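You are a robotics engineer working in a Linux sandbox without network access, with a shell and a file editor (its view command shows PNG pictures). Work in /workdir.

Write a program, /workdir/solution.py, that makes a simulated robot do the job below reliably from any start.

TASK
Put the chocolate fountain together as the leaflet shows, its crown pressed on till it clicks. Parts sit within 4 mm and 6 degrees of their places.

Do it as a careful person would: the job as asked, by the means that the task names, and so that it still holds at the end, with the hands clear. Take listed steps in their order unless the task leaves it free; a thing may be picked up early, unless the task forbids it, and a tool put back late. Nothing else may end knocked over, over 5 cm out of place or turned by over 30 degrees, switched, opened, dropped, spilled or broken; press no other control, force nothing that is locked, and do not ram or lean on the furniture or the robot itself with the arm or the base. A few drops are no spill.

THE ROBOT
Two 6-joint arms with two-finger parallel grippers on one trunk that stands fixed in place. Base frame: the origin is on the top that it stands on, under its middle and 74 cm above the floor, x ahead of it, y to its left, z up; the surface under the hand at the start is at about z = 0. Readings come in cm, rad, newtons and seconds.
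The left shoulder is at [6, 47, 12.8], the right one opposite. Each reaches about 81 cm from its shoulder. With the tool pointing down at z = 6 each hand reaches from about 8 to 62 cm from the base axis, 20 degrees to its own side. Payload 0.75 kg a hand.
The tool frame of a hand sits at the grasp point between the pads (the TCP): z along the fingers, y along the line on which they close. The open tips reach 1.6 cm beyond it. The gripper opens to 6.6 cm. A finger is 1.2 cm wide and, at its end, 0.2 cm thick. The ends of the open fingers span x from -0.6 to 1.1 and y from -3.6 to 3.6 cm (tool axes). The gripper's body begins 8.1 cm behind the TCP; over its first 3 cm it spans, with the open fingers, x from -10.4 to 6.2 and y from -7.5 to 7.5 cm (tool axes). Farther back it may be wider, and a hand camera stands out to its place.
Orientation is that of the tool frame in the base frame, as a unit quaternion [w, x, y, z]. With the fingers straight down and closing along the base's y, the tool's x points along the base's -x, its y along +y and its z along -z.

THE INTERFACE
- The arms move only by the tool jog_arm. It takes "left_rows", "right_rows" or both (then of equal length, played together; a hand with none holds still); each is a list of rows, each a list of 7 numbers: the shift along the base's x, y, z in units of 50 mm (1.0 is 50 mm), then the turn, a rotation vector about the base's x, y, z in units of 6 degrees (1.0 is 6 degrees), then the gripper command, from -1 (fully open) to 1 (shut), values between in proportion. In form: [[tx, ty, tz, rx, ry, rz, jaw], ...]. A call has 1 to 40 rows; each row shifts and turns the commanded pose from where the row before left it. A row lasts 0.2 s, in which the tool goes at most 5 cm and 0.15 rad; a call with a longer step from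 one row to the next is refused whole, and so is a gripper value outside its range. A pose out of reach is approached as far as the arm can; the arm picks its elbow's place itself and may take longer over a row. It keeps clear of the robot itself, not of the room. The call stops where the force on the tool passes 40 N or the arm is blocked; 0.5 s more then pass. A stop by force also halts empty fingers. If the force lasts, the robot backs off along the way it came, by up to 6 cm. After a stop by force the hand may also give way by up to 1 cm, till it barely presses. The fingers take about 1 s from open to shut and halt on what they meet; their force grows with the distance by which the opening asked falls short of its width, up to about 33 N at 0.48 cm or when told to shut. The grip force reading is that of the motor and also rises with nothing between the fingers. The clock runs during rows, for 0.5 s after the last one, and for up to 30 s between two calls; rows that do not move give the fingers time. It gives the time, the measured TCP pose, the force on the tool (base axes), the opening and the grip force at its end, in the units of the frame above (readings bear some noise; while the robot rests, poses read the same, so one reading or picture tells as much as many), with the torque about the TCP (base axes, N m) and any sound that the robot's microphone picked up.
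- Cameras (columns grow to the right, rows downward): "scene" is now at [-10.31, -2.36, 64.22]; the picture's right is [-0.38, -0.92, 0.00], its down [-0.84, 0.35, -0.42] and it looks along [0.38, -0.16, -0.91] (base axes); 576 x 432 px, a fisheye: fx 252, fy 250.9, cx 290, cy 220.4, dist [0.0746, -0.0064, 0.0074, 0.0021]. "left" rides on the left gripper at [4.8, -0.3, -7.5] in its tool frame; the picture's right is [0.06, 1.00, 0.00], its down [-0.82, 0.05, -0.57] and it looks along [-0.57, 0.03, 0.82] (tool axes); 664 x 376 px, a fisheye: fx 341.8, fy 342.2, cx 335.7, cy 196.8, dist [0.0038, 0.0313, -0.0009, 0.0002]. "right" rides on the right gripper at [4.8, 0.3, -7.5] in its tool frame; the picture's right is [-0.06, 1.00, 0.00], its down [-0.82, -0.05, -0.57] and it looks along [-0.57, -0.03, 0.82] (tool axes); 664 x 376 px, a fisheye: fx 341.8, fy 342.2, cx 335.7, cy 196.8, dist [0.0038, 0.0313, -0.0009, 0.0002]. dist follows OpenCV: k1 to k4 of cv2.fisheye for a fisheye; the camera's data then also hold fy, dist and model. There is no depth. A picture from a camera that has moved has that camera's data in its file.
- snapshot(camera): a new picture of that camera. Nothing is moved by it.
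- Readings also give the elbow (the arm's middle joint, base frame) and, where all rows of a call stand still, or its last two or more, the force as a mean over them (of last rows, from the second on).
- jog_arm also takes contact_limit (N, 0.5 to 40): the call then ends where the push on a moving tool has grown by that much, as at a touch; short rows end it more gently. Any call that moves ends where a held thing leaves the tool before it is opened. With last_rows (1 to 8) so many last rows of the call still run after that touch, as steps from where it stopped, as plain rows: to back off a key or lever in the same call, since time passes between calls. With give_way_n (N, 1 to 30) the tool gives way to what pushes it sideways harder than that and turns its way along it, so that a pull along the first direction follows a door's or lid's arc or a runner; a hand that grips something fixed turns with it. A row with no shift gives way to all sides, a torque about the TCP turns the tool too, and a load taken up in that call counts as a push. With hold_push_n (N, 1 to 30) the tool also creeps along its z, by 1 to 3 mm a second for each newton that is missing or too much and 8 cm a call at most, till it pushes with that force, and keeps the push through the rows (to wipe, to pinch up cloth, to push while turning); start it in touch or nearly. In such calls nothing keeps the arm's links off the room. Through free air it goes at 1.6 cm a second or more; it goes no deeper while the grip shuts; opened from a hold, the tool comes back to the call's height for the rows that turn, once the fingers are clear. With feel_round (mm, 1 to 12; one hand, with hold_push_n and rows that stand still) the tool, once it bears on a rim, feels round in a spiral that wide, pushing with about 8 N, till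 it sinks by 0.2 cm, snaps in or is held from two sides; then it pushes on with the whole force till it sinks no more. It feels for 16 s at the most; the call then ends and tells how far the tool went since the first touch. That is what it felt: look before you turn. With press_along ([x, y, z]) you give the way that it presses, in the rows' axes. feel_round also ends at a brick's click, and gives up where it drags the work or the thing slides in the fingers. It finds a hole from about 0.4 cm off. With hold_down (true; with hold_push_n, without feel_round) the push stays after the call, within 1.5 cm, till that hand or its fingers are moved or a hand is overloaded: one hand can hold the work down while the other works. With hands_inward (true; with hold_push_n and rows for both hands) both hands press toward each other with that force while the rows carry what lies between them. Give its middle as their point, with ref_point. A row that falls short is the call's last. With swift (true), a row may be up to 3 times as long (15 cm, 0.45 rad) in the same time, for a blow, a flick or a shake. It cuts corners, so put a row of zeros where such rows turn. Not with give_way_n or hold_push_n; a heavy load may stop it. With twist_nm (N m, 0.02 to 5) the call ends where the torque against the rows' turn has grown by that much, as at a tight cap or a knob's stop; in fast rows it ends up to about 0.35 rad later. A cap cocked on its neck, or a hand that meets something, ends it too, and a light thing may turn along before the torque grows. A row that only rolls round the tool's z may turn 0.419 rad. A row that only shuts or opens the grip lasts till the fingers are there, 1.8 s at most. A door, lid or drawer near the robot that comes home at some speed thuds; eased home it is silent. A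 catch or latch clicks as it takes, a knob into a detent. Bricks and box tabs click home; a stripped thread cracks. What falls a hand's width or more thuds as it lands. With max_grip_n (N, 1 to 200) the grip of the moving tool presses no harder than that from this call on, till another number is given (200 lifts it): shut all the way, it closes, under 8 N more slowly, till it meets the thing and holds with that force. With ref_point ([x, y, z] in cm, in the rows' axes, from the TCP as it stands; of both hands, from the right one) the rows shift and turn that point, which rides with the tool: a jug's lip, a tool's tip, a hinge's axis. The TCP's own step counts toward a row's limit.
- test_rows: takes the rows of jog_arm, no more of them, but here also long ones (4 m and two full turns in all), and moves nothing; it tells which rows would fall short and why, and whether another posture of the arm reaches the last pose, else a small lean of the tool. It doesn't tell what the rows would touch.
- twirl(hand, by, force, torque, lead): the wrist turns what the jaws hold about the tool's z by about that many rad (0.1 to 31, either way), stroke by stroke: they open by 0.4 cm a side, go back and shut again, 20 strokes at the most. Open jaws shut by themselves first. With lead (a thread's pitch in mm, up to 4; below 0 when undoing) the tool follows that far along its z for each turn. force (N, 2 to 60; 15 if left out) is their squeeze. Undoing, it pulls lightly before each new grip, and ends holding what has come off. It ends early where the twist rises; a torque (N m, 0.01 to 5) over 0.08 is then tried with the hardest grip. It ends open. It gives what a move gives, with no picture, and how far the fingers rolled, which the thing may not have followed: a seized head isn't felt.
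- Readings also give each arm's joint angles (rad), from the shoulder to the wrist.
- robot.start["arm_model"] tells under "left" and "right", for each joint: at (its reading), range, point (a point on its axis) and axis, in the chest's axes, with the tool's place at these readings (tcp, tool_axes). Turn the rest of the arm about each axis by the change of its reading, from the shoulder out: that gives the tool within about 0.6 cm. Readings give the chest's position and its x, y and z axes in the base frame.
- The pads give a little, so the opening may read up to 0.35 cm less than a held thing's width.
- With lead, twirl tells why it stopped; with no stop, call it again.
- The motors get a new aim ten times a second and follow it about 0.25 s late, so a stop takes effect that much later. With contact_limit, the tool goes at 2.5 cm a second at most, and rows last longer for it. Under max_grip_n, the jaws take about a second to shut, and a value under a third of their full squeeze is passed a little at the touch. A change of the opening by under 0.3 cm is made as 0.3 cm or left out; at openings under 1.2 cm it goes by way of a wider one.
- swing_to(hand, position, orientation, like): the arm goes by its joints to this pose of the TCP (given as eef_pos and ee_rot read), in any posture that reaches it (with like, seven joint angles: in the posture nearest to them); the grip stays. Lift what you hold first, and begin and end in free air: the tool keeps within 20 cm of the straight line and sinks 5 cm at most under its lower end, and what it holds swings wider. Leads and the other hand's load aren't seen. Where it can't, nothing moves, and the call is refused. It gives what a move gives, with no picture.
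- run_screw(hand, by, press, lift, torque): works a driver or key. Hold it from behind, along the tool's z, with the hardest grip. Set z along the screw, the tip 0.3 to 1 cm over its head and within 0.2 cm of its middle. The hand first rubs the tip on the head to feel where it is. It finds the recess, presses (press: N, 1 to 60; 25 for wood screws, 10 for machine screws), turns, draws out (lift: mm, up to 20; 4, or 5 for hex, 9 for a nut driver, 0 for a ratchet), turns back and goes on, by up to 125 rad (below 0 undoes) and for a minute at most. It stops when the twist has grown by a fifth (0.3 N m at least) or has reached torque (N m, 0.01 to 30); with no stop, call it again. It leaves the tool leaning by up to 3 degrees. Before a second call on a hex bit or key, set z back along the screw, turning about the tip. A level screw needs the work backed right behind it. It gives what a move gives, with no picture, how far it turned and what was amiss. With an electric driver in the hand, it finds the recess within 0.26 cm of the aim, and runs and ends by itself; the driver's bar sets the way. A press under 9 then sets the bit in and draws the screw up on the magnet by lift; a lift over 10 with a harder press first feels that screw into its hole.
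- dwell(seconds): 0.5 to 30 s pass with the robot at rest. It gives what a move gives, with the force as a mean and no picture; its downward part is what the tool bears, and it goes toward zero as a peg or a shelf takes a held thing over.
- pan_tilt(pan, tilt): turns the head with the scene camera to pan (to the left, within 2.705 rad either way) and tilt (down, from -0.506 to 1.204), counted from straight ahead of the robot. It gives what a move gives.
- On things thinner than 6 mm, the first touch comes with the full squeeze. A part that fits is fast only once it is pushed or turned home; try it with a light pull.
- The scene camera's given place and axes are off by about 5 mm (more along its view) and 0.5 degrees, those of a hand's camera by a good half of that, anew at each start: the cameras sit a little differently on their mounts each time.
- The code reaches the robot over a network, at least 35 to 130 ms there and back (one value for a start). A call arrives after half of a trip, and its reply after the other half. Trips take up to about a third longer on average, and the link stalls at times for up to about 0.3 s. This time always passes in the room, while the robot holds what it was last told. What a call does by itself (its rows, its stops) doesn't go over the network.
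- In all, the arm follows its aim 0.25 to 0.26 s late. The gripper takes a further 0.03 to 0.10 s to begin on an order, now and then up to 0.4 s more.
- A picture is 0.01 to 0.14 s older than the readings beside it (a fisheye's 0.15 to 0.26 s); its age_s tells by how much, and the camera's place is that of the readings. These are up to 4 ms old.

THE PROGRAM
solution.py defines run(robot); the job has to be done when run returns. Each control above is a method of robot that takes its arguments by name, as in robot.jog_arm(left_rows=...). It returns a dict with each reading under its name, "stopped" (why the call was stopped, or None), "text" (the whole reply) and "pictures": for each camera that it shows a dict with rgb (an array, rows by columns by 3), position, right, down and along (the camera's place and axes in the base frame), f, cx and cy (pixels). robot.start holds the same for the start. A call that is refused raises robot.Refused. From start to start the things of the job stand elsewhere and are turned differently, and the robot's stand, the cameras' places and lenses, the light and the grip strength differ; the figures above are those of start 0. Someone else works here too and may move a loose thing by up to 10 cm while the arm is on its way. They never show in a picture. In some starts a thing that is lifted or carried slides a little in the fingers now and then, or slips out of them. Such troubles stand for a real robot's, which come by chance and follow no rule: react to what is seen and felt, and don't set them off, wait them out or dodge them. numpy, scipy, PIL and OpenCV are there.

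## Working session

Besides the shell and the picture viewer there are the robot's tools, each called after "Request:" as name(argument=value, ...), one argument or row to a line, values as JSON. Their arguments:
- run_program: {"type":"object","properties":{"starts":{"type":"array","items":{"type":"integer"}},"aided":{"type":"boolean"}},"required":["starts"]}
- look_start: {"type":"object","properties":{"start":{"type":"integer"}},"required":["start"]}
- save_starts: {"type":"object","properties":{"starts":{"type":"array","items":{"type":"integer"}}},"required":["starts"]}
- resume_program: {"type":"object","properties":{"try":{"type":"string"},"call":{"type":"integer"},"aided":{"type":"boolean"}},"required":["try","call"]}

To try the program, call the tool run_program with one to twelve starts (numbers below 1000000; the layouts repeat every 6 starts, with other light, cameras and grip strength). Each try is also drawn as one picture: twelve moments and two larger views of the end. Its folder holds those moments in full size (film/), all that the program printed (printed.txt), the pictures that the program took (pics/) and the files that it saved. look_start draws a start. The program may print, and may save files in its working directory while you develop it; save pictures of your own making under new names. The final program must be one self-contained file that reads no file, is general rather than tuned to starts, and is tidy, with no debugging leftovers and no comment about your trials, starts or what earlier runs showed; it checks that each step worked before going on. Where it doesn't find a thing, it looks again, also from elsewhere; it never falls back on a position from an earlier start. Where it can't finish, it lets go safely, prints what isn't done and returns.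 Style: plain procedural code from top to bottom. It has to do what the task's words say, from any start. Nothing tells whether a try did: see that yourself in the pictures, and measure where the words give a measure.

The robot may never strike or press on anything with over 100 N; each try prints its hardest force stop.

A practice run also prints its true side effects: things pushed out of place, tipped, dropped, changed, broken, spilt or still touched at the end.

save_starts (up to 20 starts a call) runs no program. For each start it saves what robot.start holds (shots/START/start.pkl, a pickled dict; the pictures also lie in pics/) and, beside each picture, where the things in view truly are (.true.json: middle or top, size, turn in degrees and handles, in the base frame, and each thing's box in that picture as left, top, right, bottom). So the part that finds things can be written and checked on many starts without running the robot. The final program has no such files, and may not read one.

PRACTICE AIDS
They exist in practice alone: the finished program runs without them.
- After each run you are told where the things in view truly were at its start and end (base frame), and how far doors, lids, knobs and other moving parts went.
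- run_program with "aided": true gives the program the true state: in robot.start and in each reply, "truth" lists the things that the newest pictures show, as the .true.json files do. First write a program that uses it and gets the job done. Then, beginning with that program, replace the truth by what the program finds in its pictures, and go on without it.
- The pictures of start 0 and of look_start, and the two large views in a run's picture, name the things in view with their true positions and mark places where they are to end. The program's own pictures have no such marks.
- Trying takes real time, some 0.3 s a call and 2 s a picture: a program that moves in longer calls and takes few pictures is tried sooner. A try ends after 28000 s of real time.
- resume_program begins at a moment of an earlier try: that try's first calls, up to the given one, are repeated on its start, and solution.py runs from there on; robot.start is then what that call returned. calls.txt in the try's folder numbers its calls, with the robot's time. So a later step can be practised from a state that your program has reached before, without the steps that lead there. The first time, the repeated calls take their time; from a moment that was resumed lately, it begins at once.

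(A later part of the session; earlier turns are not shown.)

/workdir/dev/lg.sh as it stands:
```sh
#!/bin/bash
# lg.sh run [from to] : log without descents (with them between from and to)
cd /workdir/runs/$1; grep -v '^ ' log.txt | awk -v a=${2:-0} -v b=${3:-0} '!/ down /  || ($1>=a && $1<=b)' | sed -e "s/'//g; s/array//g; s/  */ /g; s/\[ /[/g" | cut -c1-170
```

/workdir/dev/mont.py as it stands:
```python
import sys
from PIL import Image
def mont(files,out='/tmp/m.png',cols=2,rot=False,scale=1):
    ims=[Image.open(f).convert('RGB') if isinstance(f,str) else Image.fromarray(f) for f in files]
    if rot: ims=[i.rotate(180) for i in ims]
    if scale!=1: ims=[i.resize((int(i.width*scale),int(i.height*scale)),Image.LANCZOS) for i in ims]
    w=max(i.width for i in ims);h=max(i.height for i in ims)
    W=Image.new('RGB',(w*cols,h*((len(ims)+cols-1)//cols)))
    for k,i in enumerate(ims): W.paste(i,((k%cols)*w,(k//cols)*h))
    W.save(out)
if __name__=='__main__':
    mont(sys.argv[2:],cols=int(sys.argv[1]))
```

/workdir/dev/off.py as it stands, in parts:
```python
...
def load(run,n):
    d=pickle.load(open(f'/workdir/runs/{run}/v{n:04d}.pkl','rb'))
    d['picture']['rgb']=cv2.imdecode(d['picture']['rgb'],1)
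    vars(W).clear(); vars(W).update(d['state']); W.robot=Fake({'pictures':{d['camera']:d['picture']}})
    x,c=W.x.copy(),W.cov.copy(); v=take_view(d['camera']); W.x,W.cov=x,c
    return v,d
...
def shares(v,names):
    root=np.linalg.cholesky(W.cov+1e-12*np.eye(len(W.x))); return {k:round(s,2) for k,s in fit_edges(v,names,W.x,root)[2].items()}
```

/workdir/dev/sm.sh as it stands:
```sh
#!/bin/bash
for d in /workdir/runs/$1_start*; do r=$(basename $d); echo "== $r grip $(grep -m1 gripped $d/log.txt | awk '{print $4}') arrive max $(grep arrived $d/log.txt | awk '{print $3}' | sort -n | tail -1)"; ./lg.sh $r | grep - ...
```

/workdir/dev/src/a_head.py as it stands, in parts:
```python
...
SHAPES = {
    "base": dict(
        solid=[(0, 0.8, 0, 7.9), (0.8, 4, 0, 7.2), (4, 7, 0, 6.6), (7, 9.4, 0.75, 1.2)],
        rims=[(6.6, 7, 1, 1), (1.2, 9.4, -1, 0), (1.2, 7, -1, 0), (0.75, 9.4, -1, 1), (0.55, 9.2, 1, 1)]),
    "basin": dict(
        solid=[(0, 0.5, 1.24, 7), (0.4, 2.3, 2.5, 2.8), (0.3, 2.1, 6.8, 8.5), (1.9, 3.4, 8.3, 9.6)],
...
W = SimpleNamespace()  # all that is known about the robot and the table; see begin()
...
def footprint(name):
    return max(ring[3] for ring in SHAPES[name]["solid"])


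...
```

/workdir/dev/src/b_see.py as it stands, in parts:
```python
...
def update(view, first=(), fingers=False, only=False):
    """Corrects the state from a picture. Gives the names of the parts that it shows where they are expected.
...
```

Request:
run_program(
  starts=[46,47,48,49,50,51,52,53,54,55,56,57],
  aided=true,
)

```text
start 46: the program ran to its end; ended at 512 s after 466 calls; force stops 0; side effects: none; picture: runs/040_start46/film.png
truly, at the start (base frame, cm): fountain base middle [17.9, 2.8, 4.7], turned -83.0 degrees; fountain basin middle [9.1, 23.3, 1.7], turned -92.0 degrees; fountain column middle [28.1, 16.6, 8.3], turned -94.0 degrees; auger middle [31.9, 27.5, 9.8], turned -68.0 degrees; large tier middle [22.9, -33.0, 2.3], turned -117.0 degrees; medium tier middle [-0.5, -14.4, 2.1], turned -90.0 degrees; small tier middle [5.7, -32.2, 1.9], turned -56.0 degrees; fountain crown middle [10.0, -17.4, 1.4], turned -71.0 degrees; leaflet middle [46.2, -28.4, 13.3], turned -91.0 degrees; auger holder middle [31.9, 27.5, 1.4], turned -68.0 degrees
truly, at the end (base frame, cm): fountain base middle [17.9, 2.8, 4.7], turned -83.0 degrees; fountain basin middle [17.8, 2.8, 8.7], turned -82.0 degrees; fountain column middle [17.8, 2.9, 15.7], turned -39.0 degrees; auger middle [17.9, 2.8, 16.2], turned -68.0 degrees; large tier middle [17.8, 2.9, 13.1], turned -118.0 degrees; medium tier middle [17.8, 2.9, 17.1], turned -135.0 degrees; small tier middle [17.8, 2.9, 20.7], turned -162.0 degrees; fountain crown middle [17.8, 2.9, 24.3], turned -104.0 degrees; leaflet middle [46.2, -28.4, 13.3], turned -91.0 degrees; auger holder middle [31.5, 27.6, 1.4], turned -68.0 degrees; taper candle middle [19.9, -84.0, 7.0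], turned -90.0 degrees
basin: the basin is not where it should be
The fountain is put together, and its crown has clicked.

start 47: the program ran to its end; ended at 537 s after 492 calls; force stops 0; side effects: none; picture: runs/040_start47/film.png
truly, at the start (base frame, cm): fountain base middle [19.9, 0.7, 4.7], turned -81.0 degrees; fountain basin middle [7.0, 22.5, 1.7], turned -84.0 degrees; fountain column middle [22.9, 14.2, 8.3], turned -84.0 degrees; auger middle [34.1, 25.5, 9.8], turned -81.0 degrees; large tier middle [23.4, -30.1, 2.3], turned -76.0 degrees; medium tier middle [-0.3, -12.5, 2.1], turned -81.0 degrees; small tier middle [2.7, -26.0, 1.9], turned -81.0 degrees; fountain crown middle [26.5, -14.9, 1.4], turned -91.0 degrees; leaflet middle [49.5, -21.4, 13.3], turned -107.0 degrees; auger holder middle [34.1, 25.5, 1.4], turned -81.0 degrees
truly, at the end (base frame, cm): fountain base middle [19.9, 0.7, 4.7], turned -81.0 degrees; fountain basin middle [19.9, 0.8, 8.7], turned -68.0 degrees; fountain column middle [19.8, 0.8, 15.7], turned -34.0 degrees; auger middle [19.8, 0.7, 16.2], turned -57.0 degrees; large tier middle [19.9, 0.8, 13.1], turned -68.0 degrees; medium tier middle [19.8, 0.8, 17.1], turned -119.0 degrees; small tier middle [19.9, 0.8, 20.7], turned -138.0 degrees; fountain crown middle [19.8, 0.8, 24.3], turned -74.0 degrees; auger holder middle [33.7, 25.6, 1.4], turned -81.0 degrees; taper candle middle [19.9, -84.0, 7.0], turned -90.0 degrees; leaflet middle [49.5, -21.4, 13.3], turned -107.0 degrees
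auger: the auger is not where it should be
The fountain is put together, and its crown has clicked.

start 48: the program ran to its end; ended at 522 s after 533 calls; force stops 0; side effects: none; picture: runs/040_start48/film.png
truly, at the start (base frame, cm): fountain base middle [18.3, 1.1, 4.7], turned -94.0 degrees; fountain basin middle [4.6, 24.9, 1.7], turned -102.0 degrees; fountain column middle [35.3, 12.1, 8.3], turned -75.0 degrees; auger middle [32.6, 29.9, 9.8], turned -91.0 degrees; large tier middle [24.4, -31.0, 2.3], turned -91.0 degrees; medium tier middle [10.0, -16.1, 2.1], turned -85.0 degrees; small tier middle [7.8, -32.5, 1.9], turned -119.0 degrees; fountain crown middle [23.1, -18.0, 1.4], turned -88.0 degrees; leaflet middle [45.3, -17.4, 13.3], turned -96.0 degrees; auger holder middle [32.6, 29.9, 1.4], turned -92.0 degrees
truly, at the end (base frame, cm): fountain base middle [18.3, 1.1, 4.7], turned -94.0 degrees; fountain basin middle [18.3, 1.2, 8.7], turned -66.0 degrees; fountain column middle [18.3, 1.2, 15.7], turned -52.0 degrees; auger middle [18.3, 1.1, 16.2], turned -91.0 degrees; large tier middle [18.3, 1.2, 13.1], turned -100.0 degrees; medium tier middle [18.2, 1.2, 17.1], turned -99.0 degrees; small tier middle [18.3, 1.2, 20.7], turned 133.0 degrees; fountain crown middle [18.3, 1.2, 24.3], turned -80.0 degrees; auger holder middle [32.6, 29.9, 1.4], turned -92.0 degrees; taper candle middle [19.9, -84.0, 7.0], turned -90.0 degrees; taper candle middle [14.1, -84.0, 7.0], turned -90.0 degrees
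large tier: the right arm was stopped: stopped in row 7 (right hand): the held thing left the tool; the commanded pose is now the measured one
small tier: the right arm was stopped: stopped in row 7 (right hand): the held thing left the tool; the commanded pose is now the measured one
The fountain is put together, and its crown has clicked.

start 49: the program ran to its end; ended at 473 s after 447 calls; force stops 0; side effects: none; picture: runs/040_start49/film.png
truly, at the start (base frame, cm): fountain base middle [16.6, 3.5, 4.7], turned -78.0 degrees; fountain basin middle [6.6, 25.0, 1.7], turned -89.0 degrees; fountain column middle [30.8, 14.2, 8.3], turned -115.0 degrees; auger middle [32.2, 25.7, 9.8], turned -73.0 degrees; large tier middle [20.6, -33.8, 2.3], turned -75.0 degrees; medium tier middle [0.4, -18.4, 2.1], turned -94.0 degrees; small tier middle [1.9, -31.4, 1.9], turned -95.0 degrees; fountain crown middle [17.1, -17.0, 1.4], turned -57.0 degrees; auger holder middle [32.2, 25.7, 1.4], turned -73.0 degrees; leaflet middle [50.5, -18.6, 13.3], turned -105.0 degrees
truly, at the end (base frame, cm): fountain base middle [16.6, 3.5, 4.7], turned -78.0 degrees; fountain basin middle [16.6, 3.4, 8.7], turned -41.0 degrees; fountain column middle [16.6, 3.5, 15.7], turned -58.0 degrees; auger middle [16.6, 3.5, 16.2], turned -47.0 degrees; large tier middle [16.6, 3.5, 13.1], turned -91.0 degrees; medium tier middle [16.6, 3.5, 17.1], turned -125.0 degrees; small tier middle [16.6, 3.4, 20.7], turned 159.0 degrees; fountain crown middle [16.6, 3.5, 24.3], turned -92.0 degrees; auger holder middle [31.9, 25.8, 1.4], turned -73.0 degrees; taper candle middle [19.9, -84.0, 7.0], turned -90.0 degrees
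The fountain is put together, and its crown has clicked.

start 50: the program ran to its end; ended at 479 s after 473 calls; force stops 0; side effects: none; picture: runs/040_start50/film.png
truly, at the start (base frame, cm): fountain base middle [14.9, 3.6, 4.7], turned -94.0 degrees; fountain basin middle [7.4, 26.1, 1.7], turned -74.0 degrees; fountain column middle [25.2, 20.0, 8.3], turned -78.0 degrees; auger middle [25.0, 29.9, 9.8], turned -94.0 degrees; large tier middle [19.0, -31.3, 2.3], turned -92.0 degrees; medium tier middle [-0.4, -15.1, 2.1], turned -84.0 degrees; small tier middle [1.3, -28.4, 1.9], turned -108.0 degrees; fountain crown middle [13.3, -14.9, 1.4], turned -110.0 degrees; leaflet middle [44.1, -19.5, 13.3], turned -97.0 degrees; auger holder middle [25.0, 29.9, 1.4], turned -94.0 degrees
truly, at the end (base frame, cm): fountain base middle [14.9, 3.6, 4.7], turned -94.0 degrees; fountain basin middle [14.9, 3.6, 8.7], turned 6.0 degrees; fountain column middle [14.9, 3.7, 15.7], turned -19.0 degrees; auger middle [14.9, 3.6, 16.2], turned -61.0 degrees; large tier middle [14.9, 3.6, 13.1], turned 177.0 degrees; medium tier middle [15.0, 3.7, 17.1], turned -110.0 degrees; small tier middle [14.9, 3.7, 20.7], turned -172.0 degrees; fountain crown middle [14.9, 3.7, 24.3], turned -140.0 degrees; auger holder middle [24.7, 29.9, 1.4], turned -94.0 degrees; leaflet middle [44.1, -19.5, 13.3], turned -97.0 degrees
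The fountain is put together, and its crown has clicked.

start 51: the program ran to its end; ended at 472 s after 438 calls; force stops 0; side effects: none; picture: runs/040_start51/film.png
truly, at the start (base frame, cm): fountain base middle [16.2, 1.2, 4.7], turned -104.0 degrees; fountain basin middle [3.6, 23.4, 1.7], turned -95.0 degrees; fountain column middle [19.7, 20.5, 8.3], turned -56.0 degrees; auger middle [30.4, 17.7, 9.8], turned -80.0 degrees; large tier middle [18.8, -28.3, 2.3], turned -93.0 degrees; medium tier middle [1.7, -16.5, 2.1], turned -99.0 degrees; small tier middle [1.9, -30.2, 1.9], turned -82.0 degrees; fountain crown middle [12.4, -14.5, 1.4], turned -90.0 degrees; leaflet middle [47.6, -19.3, 13.3], turned -105.0 degrees; auger holder middle [30.4, 17.7, 1.4], turned -80.0 degrees
truly, at the end (base frame, cm): fountain base middle [16.2, 1.2, 4.7], turned -104.0 degrees; fountain basin middle [16.2, 1.2, 8.7], turned -64.0 degrees; fountain column middle [16.2, 1.3, 15.7], turned -64.0 degrees; auger middle [16.2, 1.2, 16.2], turned -73.0 degrees; large tier middle [16.3, 1.3, 13.1], turned -94.0 degrees; medium tier middle [16.3, 1.3, 17.1], turned -141.0 degrees; small tier middle [16.2, 1.3, 20.7], turned -171.0 degrees; fountain crown middle [16.2, 1.3, 24.3], turned -97.0 degrees; taper candle middle [19.9, -84.0, 7.0], turned -90.0 degrees
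The fountain is put together, and its crown has clicked.

start 52: the program ran to its end; ended at 476 s after 481 calls; force stops 0; side effects: none; picture: runs/040_start52/film.png
truly, at the start (base frame, cm): fountain base middle [17.9, 2.8, 4.7], turned -83.0 degrees; fountain basin middle [9.1, 23.3, 1.7], turned -92.0 degrees; fountain column middle [28.1, 16.6, 8.3], turned -94.0 degrees; auger middle [31.9, 27.5, 9.8], turned -68.0 degrees; large tier middle [22.9, -33.0, 2.3], turned -117.0 degrees; medium tier middle [-0.5, -14.4, 2.1], turned -90.0 degrees; small tier middle [5.7, -32.2, 1.9], turned -56.0 degrees; fountain crown middle [10.0, -17.4, 1.4], turned -71.0 degrees; auger holder middle [31.9, 27.5, 1.4], turned -68.0 degrees; leaflet middle [46.2, -28.4, 13.3], turned -91.0 degrees
truly, at the end (base frame, cm): fountain base middle [17.9, 2.8, 4.7], turned -83.0 degrees; fountain basin middle [17.8, 2.8, 8.7], turned -88.0 degrees; fountain column middle [17.8, 2.9, 15.7], turned -37.0 degrees; auger middle [17.9, 2.8, 16.2], turned -67.0 degrees; large tier middle [17.8, 2.9, 13.1], turned -118.0 degrees; medium tier middle [17.8, 2.9, 17.1], turned -131.0 degrees; small tier middle [17.9, 2.9, 20.7], turned -160.0 degrees; fountain crown middle [17.8, 2.9, 24.3], turned -104.0 degrees; leaflet middle [46.2, -28.4, 13.3], turned -91.0 degrees; auger holder middle [31.9, 27.5, 1.4], turned -68.0 degrees; taper candle middle [19.9, -84.0, 7.0], turned -90.0 degrees; taper candle middle [14.1, -84.0, 7.0], turned -90.0 degrees
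basin: the basin is not where it should be
The fountain is put together, and its crown has clicked.

start 53: the program ran to its end; ended at 462 s after 438 calls; force stops 0; side effects: none; picture: runs/040_start53/film.png
truly, at the start (base frame, cm): fountain base middle [19.9, 0.7, 4.7], turned -81.0 degrees; fountain basin middle [7.0, 22.5, 1.7], turned -84.0 degrees; fountain column middle [23.0, 14.2, 8.3], turned -85.0 degrees; auger middle [34.1, 25.4, 9.8], turned -81.0 degrees; large tier middle [23.3, -30.1, 2.3], turned -76.0 degrees; medium tier middle [-0.3, -12.5, 2.1], turned -81.0 degrees; small tier middle [2.7, -26.0, 1.9], turned -81.0 degrees; fountain crown middle [26.5, -14.9, 1.4], turned -91.0 degrees; auger holder middle [34.1, 25.4, 1.4], turned -81.0 degrees; leaflet middle [49.5, -21.4, 13.3], turned -107.0 degrees
truly, at the end (base frame, cm): fountain base middle [19.9, 0.7, 4.7], turned -81.0 degrees; fountain basin middle [19.8, 0.7, 8.7], turned -67.0 degrees; fountain column middle [19.8, 0.8, 15.7], turned -94.0 degrees; auger middle [19.9, 0.7, 16.2], turned -58.0 degrees; large tier middle [19.9, 0.8, 13.1], turned -71.0 degrees; medium tier middle [19.8, 0.9, 17.1], turned -118.0 degrees; small tier middle [19.8, 0.8, 20.7], turned -137.0 degrees; fountain crown middle [19.8, 0.8, 24.3], turned -83.0 degrees; auger holder middle [33.9, 25.5, 1.4], turned -81.0 degrees; leaflet middle [49.5, -21.4, 13.3], turned -107.0 degrees; taper candle middle [19.9, -84.0, 7.0], turned -90.0 degrees
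The fountain is put together, and its crown has clicked.

start 54: the program ran to its end; ended at 467 s after 464 calls; force stops 0; side effects: none; picture: runs/040_start54/film.png
truly, at the start (base frame, cm): fountain base middle [18.3, 1.1, 4.7], turned -94.0 degrees; fountain basin middle [4.6, 24.9, 1.7], turned -102.0 degrees; fountain column middle [35.3, 12.1, 8.3], turned -75.0 degrees; auger middle [32.6, 29.9, 9.8], turned -91.0 degrees; large tier middle [24.4, -31.0, 2.3], turned -91.0 degrees; medium tier middle [10.0, -16.1, 2.1], turned -85.0 degrees; small tier middle [7.8, -32.5, 1.9], turned -119.0 degrees; fountain crown middle [23.1, -18.0, 1.4], turned -88.0 degrees; auger holder middle [32.6, 29.9, 1.4], turned -92.0 degrees; leaflet middle [45.3, -17.4, 13.3], turned -96.0 degrees
truly, at the end (base frame, cm): fountain base middle [18.3, 1.1, 4.7], turned -94.0 degrees; fountain basin middle [18.4, 1.2, 8.7], turned -65.0 degrees; fountain column middle [18.4, 1.2, 15.7], turned -46.0 degrees; auger middle [18.3, 1.2, 16.2], turned -70.0 degrees; large tier middle [18.4, 1.2, 13.1], turned -77.0 degrees; medium tier middle [18.4, 1.2, 17.1], turned -99.0 degrees; small tier middle [18.4, 1.2, 20.7], turned 131.0 degrees; fountain crown middle [18.4, 1.2, 24.3], turned -82.0 degrees; auger holder middle [32.6, 29.9, 1.4], turned -92.0 degrees; taper candle middle [19.9, -84.0, 7.0], turned -90.0 degrees; taper candle middle [14.1, -84.0, 7.0], turned -90.0 degrees
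The fountain is put together, and its crown has clicked.

start 55: the program ran to its end; ended at 470 s after 440 calls; force stops 0; side effects: none; picture: runs/040_start55/film.png
truly, at the start (base frame, cm): fountain base middle [16.6, 3.5, 4.7], turned -78.0 degrees; fountain basin middle [6.6, 25.0, 1.7], turned -89.0 degrees; fountain column middle [30.8, 14.2, 8.3], turned -115.0 degrees; auger middle [32.2, 25.7, 9.8], turned -73.0 degrees; large tier middle [20.6, -33.8, 2.3], turned -75.0 degrees; medium tier middle [0.4, -18.4, 2.1], turned -94.0 degrees; small tier middle [1.9, -31.4, 1.9], turned -95.0 degrees; fountain crown middle [17.1, -17.0, 1.4], turned -57.0 degrees; auger holder middle [32.2, 25.7, 1.4], turned -73.0 degrees; leaflet middle [50.5, -18.6, 13.3], turned -105.0 degrees
truly, at the end (base frame, cm): fountain base middle [16.6, 3.5, 4.7], turned -78.0 degrees; fountain basin middle [16.6, 3.5, 8.7], turned -40.0 degrees; fountain column middle [16.6, 3.5, 15.7], turned -63.0 degrees; auger middle [16.6, 3.5, 16.2], turned -72.0 degrees; large tier middle [16.7, 3.6, 13.1], turned -98.0 degrees; medium tier middle [16.6, 3.6, 17.1], turned -126.0 degrees; small tier middle [16.6, 3.6, 20.7], turned 169.0 degrees; fountain crown middle [16.6, 3.5, 24.3], turned -93.0 degrees; auger holder middle [31.7, 25.8, 1.4], turned -73.0 degrees; taper candle middle [19.9, -84.0, 7.0], turned -90.0 degrees
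The fountain is put together, and its crown has clicked.

start 56: the program ran to its end; ended at 486 s after 470 calls; force stops 0; side effects: none; picture: runs/040_start56/film.png
truly, at the start (base frame, cm): fountain base middle [14.9, 3.6, 4.7], turned -94.0 degrees; fountain basin middle [7.4, 26.1, 1.7], turned -74.0 degrees; fountain column middle [25.2, 20.0, 8.3], turned -78.0 degrees; auger middle [25.0, 29.9, 9.8], turned -94.0 degrees; large tier middle [19.0, -31.3, 2.3], turned -92.0 degrees; medium tier middle [-0.4, -15.1, 2.1], turned -84.0 degrees; small tier middle [1.3, -28.4, 1.9], turned -108.0 degrees; fountain crown middle [13.3, -14.9, 1.4], turned -110.0 degrees; leaflet middle [44.1, -19.5, 13.3], turned -97.0 degrees; auger holder middle [25.0, 29.9, 1.4], turned -94.0 degrees
truly, at the end (base frame, cm): fountain base middle [14.9, 3.6, 4.7], turned -94.0 degrees; fountain basin middle [14.9, 3.6, 8.7], turned -74.0 degrees; fountain column middle [14.9, 3.7, 15.7], turned -30.0 degrees; auger middle [14.9, 3.6, 16.2], turned -57.0 degrees; large tier middle [15.0, 3.7, 13.1], turned 160.0 degrees; medium tier middle [14.9, 3.7, 17.1], turned -109.0 degrees; small tier middle [14.9, 3.8, 20.7], turned -166.0 degrees; fountain crown middle [14.9, 3.7, 24.3], turned -140.0 degrees; auger holder middle [25.0, 29.9, 1.4], turned -94.0 degrees; leaflet middle [44.1, -19.5, 13.3], turned -97.0 degrees; taper candle middle [19.9, -84.0, 7.0], turned -90.0 degrees
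large tier: the right arm was stopped: stopped in row 5 (right hand): the held thing left the tool; the commanded pose is now the measured one
The fountain is put together, and its crown has clicked.

start 57: the program ran to its end; ended at 473 s after 477 calls; force stops 0; side effects: none; picture: runs/040_start57/film.png
truly, at the start (base frame, cm): fountain base middle [16.2, 1.2, 4.7], turned -104.0 degrees; fountain basin middle [3.5, 23.4, 1.7], turned -95.0 degrees; fountain column middle [19.7, 20.5, 8.3], turned -56.0 degrees; auger middle [30.4, 17.7, 9.8], turned -80.0 degrees; large tier middle [18.8, -28.3, 2.3], turned -93.0 degrees; medium tier middle [1.7, -16.5, 2.1], turned -99.0 degrees; small tier middle [1.9, -30.2, 1.9], turned -82.0 degrees; fountain crown middle [12.5, -14.5, 1.4], turned -90.0 degrees; leaflet middle [47.6, -19.3, 13.3], turned -105.0 degrees; auger holder middle [30.4, 17.7, 1.4], turned -80.0 degrees
truly, at the end (base frame, cm): fountain base middle [16.2, 1.2, 4.7], turned -104.0 degrees; fountain basin middle [16.2, 1.2, 8.7], turned -71.0 degrees; fountain column middle [16.2, 1.3, 15.7], turned -48.0 degrees; auger middle [16.2, 1.2, 16.2], turned -74.0 degrees; large tier middle [16.2, 1.4, 13.1], turned -94.0 degrees; medium tier middle [16.2, 1.4, 17.1], turned -141.0 degrees; small tier middle [16.2, 1.3, 20.7], turned 177.0 degrees; fountain crown middle [16.2, 1.3, 24.3], turned -98.0 degrees; taper candle middle [19.9, -84.0, 7.0], turned -90.0 degrees; taper candle middle [14.1, -84.0, 7.0], turned -90.0 degrees
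The fountain is put together, and its crown has clicked.
```

```bash
cd /workdir/dev; ./sm.sh 040
```

```text
== 040_start46 grip 32.9 arrive max 1.8
40 look left [base] basin d=[4.82 -1.63 -0. ] tilt 0.2/0 MISSING [basin]
41 look left [base] basin d=[4.82 -1.63 -0. ] tilt 0.2/0 MISSING [basin]
42 look left [base] basin d=[4.82 -1.63 -0. ] tilt 0.2/0 MISSING [basin]
42 TROUBLE the basin is not where it should be
149 caught 2.37
== 040_start47 grip 32.7 arrive max 1.6
147 look left [basin, crown] auger d=[0.02 -6.01 -0.01] tilt 0.1/0 MISSING [auger]
148 look left [basin, crown] auger d=[0.01 -6.01 -0.01] tilt 0.1/0 MISSING [auger]
149 look left [basin, colum, crown] auger d=[0. -5.99 -0.01] tilt 0.1/0 MISSING [auger]
149 TROUBLE the auger is not where it should be
283 caught 6.93
== 040_start48 grip 27.8 arrive max 1.6
134 caught 2.26
258 !! jog_arm stopped in row 7 (right hand): the held thing left the tool; the commanded pose is now the meas
258 TROUBLE the right arm was stopped: stopped in row 7 (right hand): the held thing left the tool; the comman
416 !! jog_arm stopped in row 7 (right hand): the held thing left the tool; the commanded pose is now the meas
416 TROUBLE the right arm was stopped: stopped in row 7 (right hand): the held thing left the tool; the comman
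== 040_start49 grip 24.6 arrive max 1.3
== 040_start50 grip 20.5 arrive max 1.8
136 caught 2.33
302 look right [basin, colum, auger] large d=[-0.48 -0.3 -0.07] tilt 0.1/0 MISSING [large tier]
303 look right [basin, colum, auger] large d=[-0.48 -0.33 -0.11] tilt 0.1/0 MISSING [large tier]
304 look right [basin, colum, auger] large d=[-0.48 -0.34 -0.13] tilt 0.1/0 MISSING [large tier]
== 040_start51 grip 32.7 arrive max 1.5
374 caught 14.58
== 040_start52 grip 19.8 arrive max 1.5
40 look left [base] basin d=[5.4 1.71 0. ] tilt 0.1/0 MISSING [basin]
41 look left [base] basin d=[5.4 1.71 0. ] tilt 0.1/0 MISSING [basin]
42 look left [base] basin d=[5.4 1.71 0. ] tilt 0.1/0 MISSING [basin]
42 TROUBLE the basin is not where it should be
138 caught 2.31
406 caught 14.53
== 040_start53 grip 27.2 arrive max 1.5
153 look left [basin] auger d=[-0.01 -0.47 0.71] tilt 0.9/1 base d=[-0.36 -0.29 0.02] tilt 0.0/0 MISSING [auge
== 040_start54 grip 30.9 arrive max 1.7
== 040_start55 grip 33.4 arrive max 1.6
254 caught 6.67
== 040_start56 grip 32.8 arrive max 1.7
225 !! jog_arm stopped in row 5 (right hand): the held thing left the tool; the commanded pose is now the meas
225 TROUBLE the right arm was stopped: stopped in row 5 (right hand): the held thing left the tool; the comman
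302 look right [basin, colum, auger] large d=[-0.57 -0.33 -0.08] tilt 0.1/0 MISSING [large tier]
== 040_start57 grip 20.9 arrive max 1.8
265 caught 7.37
```

```bash
cd /workdir/dev; python3 - <<'E'
import pickle
for seed,err,P,L in pickle.load(open('/tmp/mc.pkl','rb')):
    if seed==101:
        print(P['base'],P['crown']); print('\n'.join(l[:150] for l in L[L.index('== crown'):]))
E
./lg.sh 040_start50 | awk '$1>=296 && $1<=312' | cut -c1-150; ./lg.sh 040_start53 | awk '$1>=140 && $1<=156' | cut -c1-150; python3 - <<'E'
import cv2,numpy as np,glob
a=[cv2.imread(f)[::1] for f in ['/workdir/runs/040_start50/v0302.jpg','/workdir/runs/040_start53/v0153.jpg','/workdir/runs/040_start56/v0302.jpg']]
cv2.imwrite('/tmp/m.png',np.hstack([x[100:752,364:964] for x in a]))
E
```

```text
[21.5200263  1.1565262] [ 19.91523373 -10.78037789]
== crown
go right [ 20.05 -11.31   9.2 ] heading 104 lean 35 room 0.8 slack 0.24 keys 4 top 31 way room 0.8 margin 1.2 failed 0
TROUBLE the right hand finds no clear way
go right [ 24. -50.  25.] heading 180 lean 35 room 12.3 slack 0.06 keys 2 top 25 way room 0.9 margin 1.2 failed 0
go right [21.79  0.68 30.1 ] heading 120 lean 35 room 6.3 slack 0.26 keys 2 top 30 way room 2.3 margin 1.2 failed 0
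go right [ 24. -50.  33.] heading 180 lean 0 room 21.4 slack 0.22 keys 2 top 33 way room 4.3 margin 1.2 failed 0
297 lowered 3.46
300 go right [17.77 -2.55 24.13] heading 115 lean 75 room 4.1 slack 0.36 keys 5 top 24 way room 0.5 margin 1.2 failed 0
301 arrived 0.8
302 look right [basin, colum, auger] large d=[-0.48 -0.3 -0.07] tilt 0.1/0 MISSING [large tier]
303 look right [basin, colum, auger] large d=[-0.48 -0.33 -0.11] tilt 0.1/0 MISSING [large tier]
304 look right [basin, colum, auger] large d=[-0.48 -0.34 -0.13] tilt 0.1/0 MISSING [large tier]
305 go right [17.45 1.89 25.81] heading 145 lean 55 room 2.1 slack 0.28 keys 2 top 26 way room 2.1 margin 1.2 failed 0
306 arrived 0.6
307 look right [basin, colum, auger, crown, large] large d=[-0.43 -0.4 -0.09] tilt 0.1/0 
307 ===== medium tier t=316 wall 667
309 !! test_rows None ["right hand would fall short: row 7, 11 (row 7: the arm would meet the robots body; short by 0.7 cm and 0.0 rad; another postur
311 !! test_rows None ["right hand would fall short: row 7, 11 (row 7: the arm would meet the robots body; short by 0.9 cm and 0.0 rad; another postur
140 arrived 1.5
141 look left [auger, basin, crown] auger d=[-0.01 -0.4 0. ] tilt 0.1/0 
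147 look left [auger, basin] auger d=[0.02 -0.39 0. ] tilt 0.1/0 
151 gripped 0.85 26.6 (([0. , -0.01, 0.12]), ([0.01, 0. , -0. ]))
153 look left [basin] auger d=[-0.01 -0.47 0.71] tilt 0.9/1 base d=[-0.36 -0.29 0.02] tilt 0.0/0 MISSING [auger]
154 look left [auger, basin] auger d=[0.04 -0.41 0.35] tilt 1.5/1 base d=[-0.36 -0.29 0.02] tilt 0.0/0 
155 go right [25.77 -3.52 33.01] heading 145 lean 85 room 8.0 slack 0.42 keys 2 top 33 way room 7.7 margin 1.2 failed 0
156 arrived 0.6
```

View /tmp/m.png

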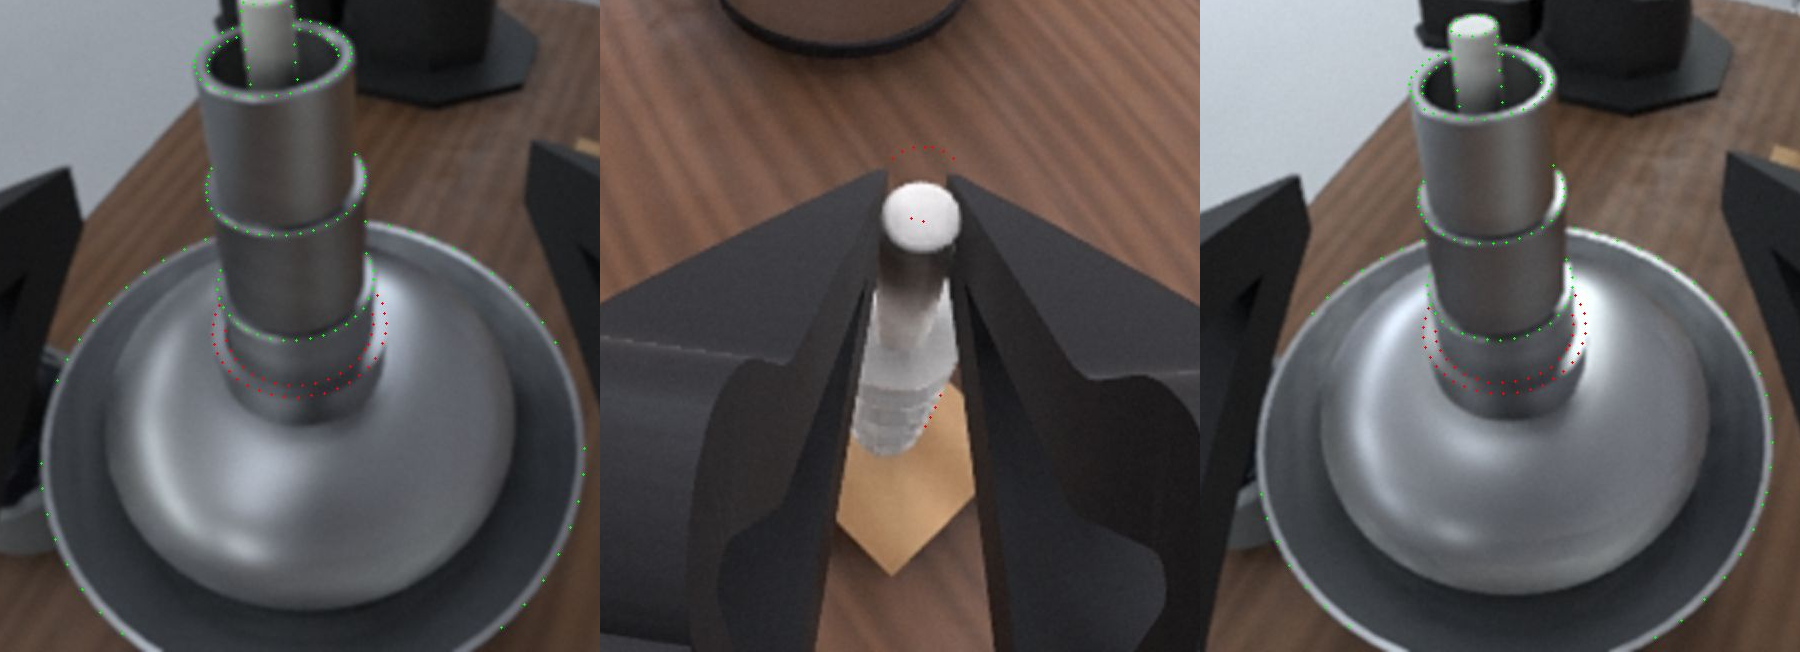

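```bash
cd /workdir/dev; cat > y7.py <<'E'
exec(open('off.py').read())
import os,re,copy
def log(*a): pass
V={}
for d in sorted(glob.glob('/workdir/runs/040_*')+glob.glob('/workdir/runs/039_*')):
    run=os.path.basename(d); L=open(d+'/log.txt').read().split('\n')
    for i,l in enumerate(L):
        if ' lowered' in l:
            nx=[m for m in L[i:] if ' look ' in m][0]; n=int(nx.split()[0])
            D=pickle.load(open(f'{d}/v{n:04d}.pkl','rb'))
            if D['first'] and 'tier' in D['first'][0] and D['first'][0] in D['state']['built']: V.setdefault(D['first'][0],[]).append((run,n))
pickle.dump(V,open('/tmp/V.pkl','wb'))
for name,views in V.items():
    outer=footprint(name); base=list(SHAPES[name]['rims']); print(name)
    for extra in ([],[(outer-0.02,0.1,1,1)],[(outer-0.1,0.4,1,1)]):
        res=[]
        for run,n in views:
            v,D=load(run,n); SHAPES[name]['rims']=base; update(v,[]); SHAPES[name]['rims']=base+extra
            r=[]
            for dz in (0,0.5,1.5,3):
                W.x[W.at[name][2]]=dz; r.append(shares(v,['basin','column',name]).get(name,0))
            res.append(r)
        res=np.array(res); print('  ',extra,'right: min/p25/med',np.percentile(res[:,0],[0,25,50]),'wrong height max',res[:,1:].max(0))
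    SHAPES[name]['rims']=base
E
python3 y7.py
```

```text
large tier
   [] right: min/p25/med [0.31 0.54 0.59] wrong height max [0.82 0.62 0.24]
   [(6.98, 0.1, 1, 1)] right: min/p25/med [0.67 0.77 0.77] wrong height max [0.96 0.95 0.24]
   [(6.9, 0.4, 1, 1)] right: min/p25/med [0.31 0.56 0.73] wrong height max [0.95 0.86 0.15]
medium tier
   [] right: min/p25/med [0.49 0.55 0.6 ] wrong height max [0.86 0.73 0.32]
   [(5.58, 0.1, 1, 1)] right: min/p25/med [0.29 0.38 0.42] wrong height max [0.42 0.38 0.25]
   [(5.5, 0.4, 1, 1)] right: min/p25/med [0.45 0.54 0.6 ] wrong height max [0.86 0.33 0.25]
small tier
   [] right: min/p25/med [0.49 0.65 0.69] wrong height max [ 0.86  0.58 -0.14]
   [(4.28, 0.1, 1, 1)] right: min/p25/med [0.33 0.39 0.44] wrong height max [0.38 0.42 0.11]
   [(4.2, 0.4, 1, 1)] right: min/p25/med [0.32 0.6  0.67] wrong height max [0.8  0.48 0.1 ]
```

```bash
cd /workdir/dev; ls; wc -l src/*.py; cat mk.py; cat sm.sh
```

```text
G2.pkl
ba.py
ba2.py
crop.py
e1.py
e2.py
e3.py
e4.py
e5.py
ed.py
exp1.py
exp2.py
exp3.py
exp4.py
exp5.py
exp6.py
fing.py
fr.py
gates.py
geo.py
geo2.py
kin.py
lg.sh
lib0.py
mc.py
mcd.py
mk.py
mk.sh
mont.py
off.py
sm.sh
src
src_023
src_025
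src_033
src_038
t1.py
t10.py
t11.py
t12.py
t13.py
t14.py
t15.py
t2.py
t20.py
t21.py
t22.py
t23.py
t3.py
t4.py
t5.py
t6.py
t7.py
t8.py
t9.py
tb.py
vis0.py
x1.py
x2.py
x3.py
x4.py
x5.py
y1.py
y2.py
y3.py
y4.py
y5.py
y6.py
y7.py
  311 src/a_head.py
  260 src/b_see.py
  265 src/c_move.py
  173 src/d_find.py
  302 src/e_job.py
   68 src/z_dev.py
 1379 total
#!/usr/bin/env python3
"""mk.py dev [checkpoint.pkl] | final"""
import sys,glob,re,pickle
src=''.join(open(f).read() for f in sorted(glob.glob('/workdir/dev/src/[a-y]_*.py')))
if sys.argv[1]=='final':
    src=''.join(l for l in src.splitlines(True) if not l.rstrip().endswith('#dev'))
else:
    src+=open('/workdir/dev/src/z_dev.py').read()
    if len(sys.argv)>2:
        b=open(sys.argv[2],'rb').read(); print('resume at call',pickle.loads(b)[0]); src=src.replace('RESUME = None','RESUME = %r'%b)
import os
if os.environ.get('EXP'): src+=open(os.environ['EXP']).read()
compile(src,'solution.py','exec'); open('/workdir/solution.py','w').write(src)
#!/bin/bash
for d in /workdir/runs/$1_start*; do r=$(basename $d); echo "== $r grip $(grep -m1 gripped $d/log.txt | awk '{print $4}') arrive max $(grep arrived $d/log.txt | awk '{print $3}' | sort -n | tail -1)"; ./lg.sh $r | grep -E "TROUBLE|caught|MISSING|!! jog_arm [^N]|out of reach|Traceback|press (2|3)" | cut -c1-110; done
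```

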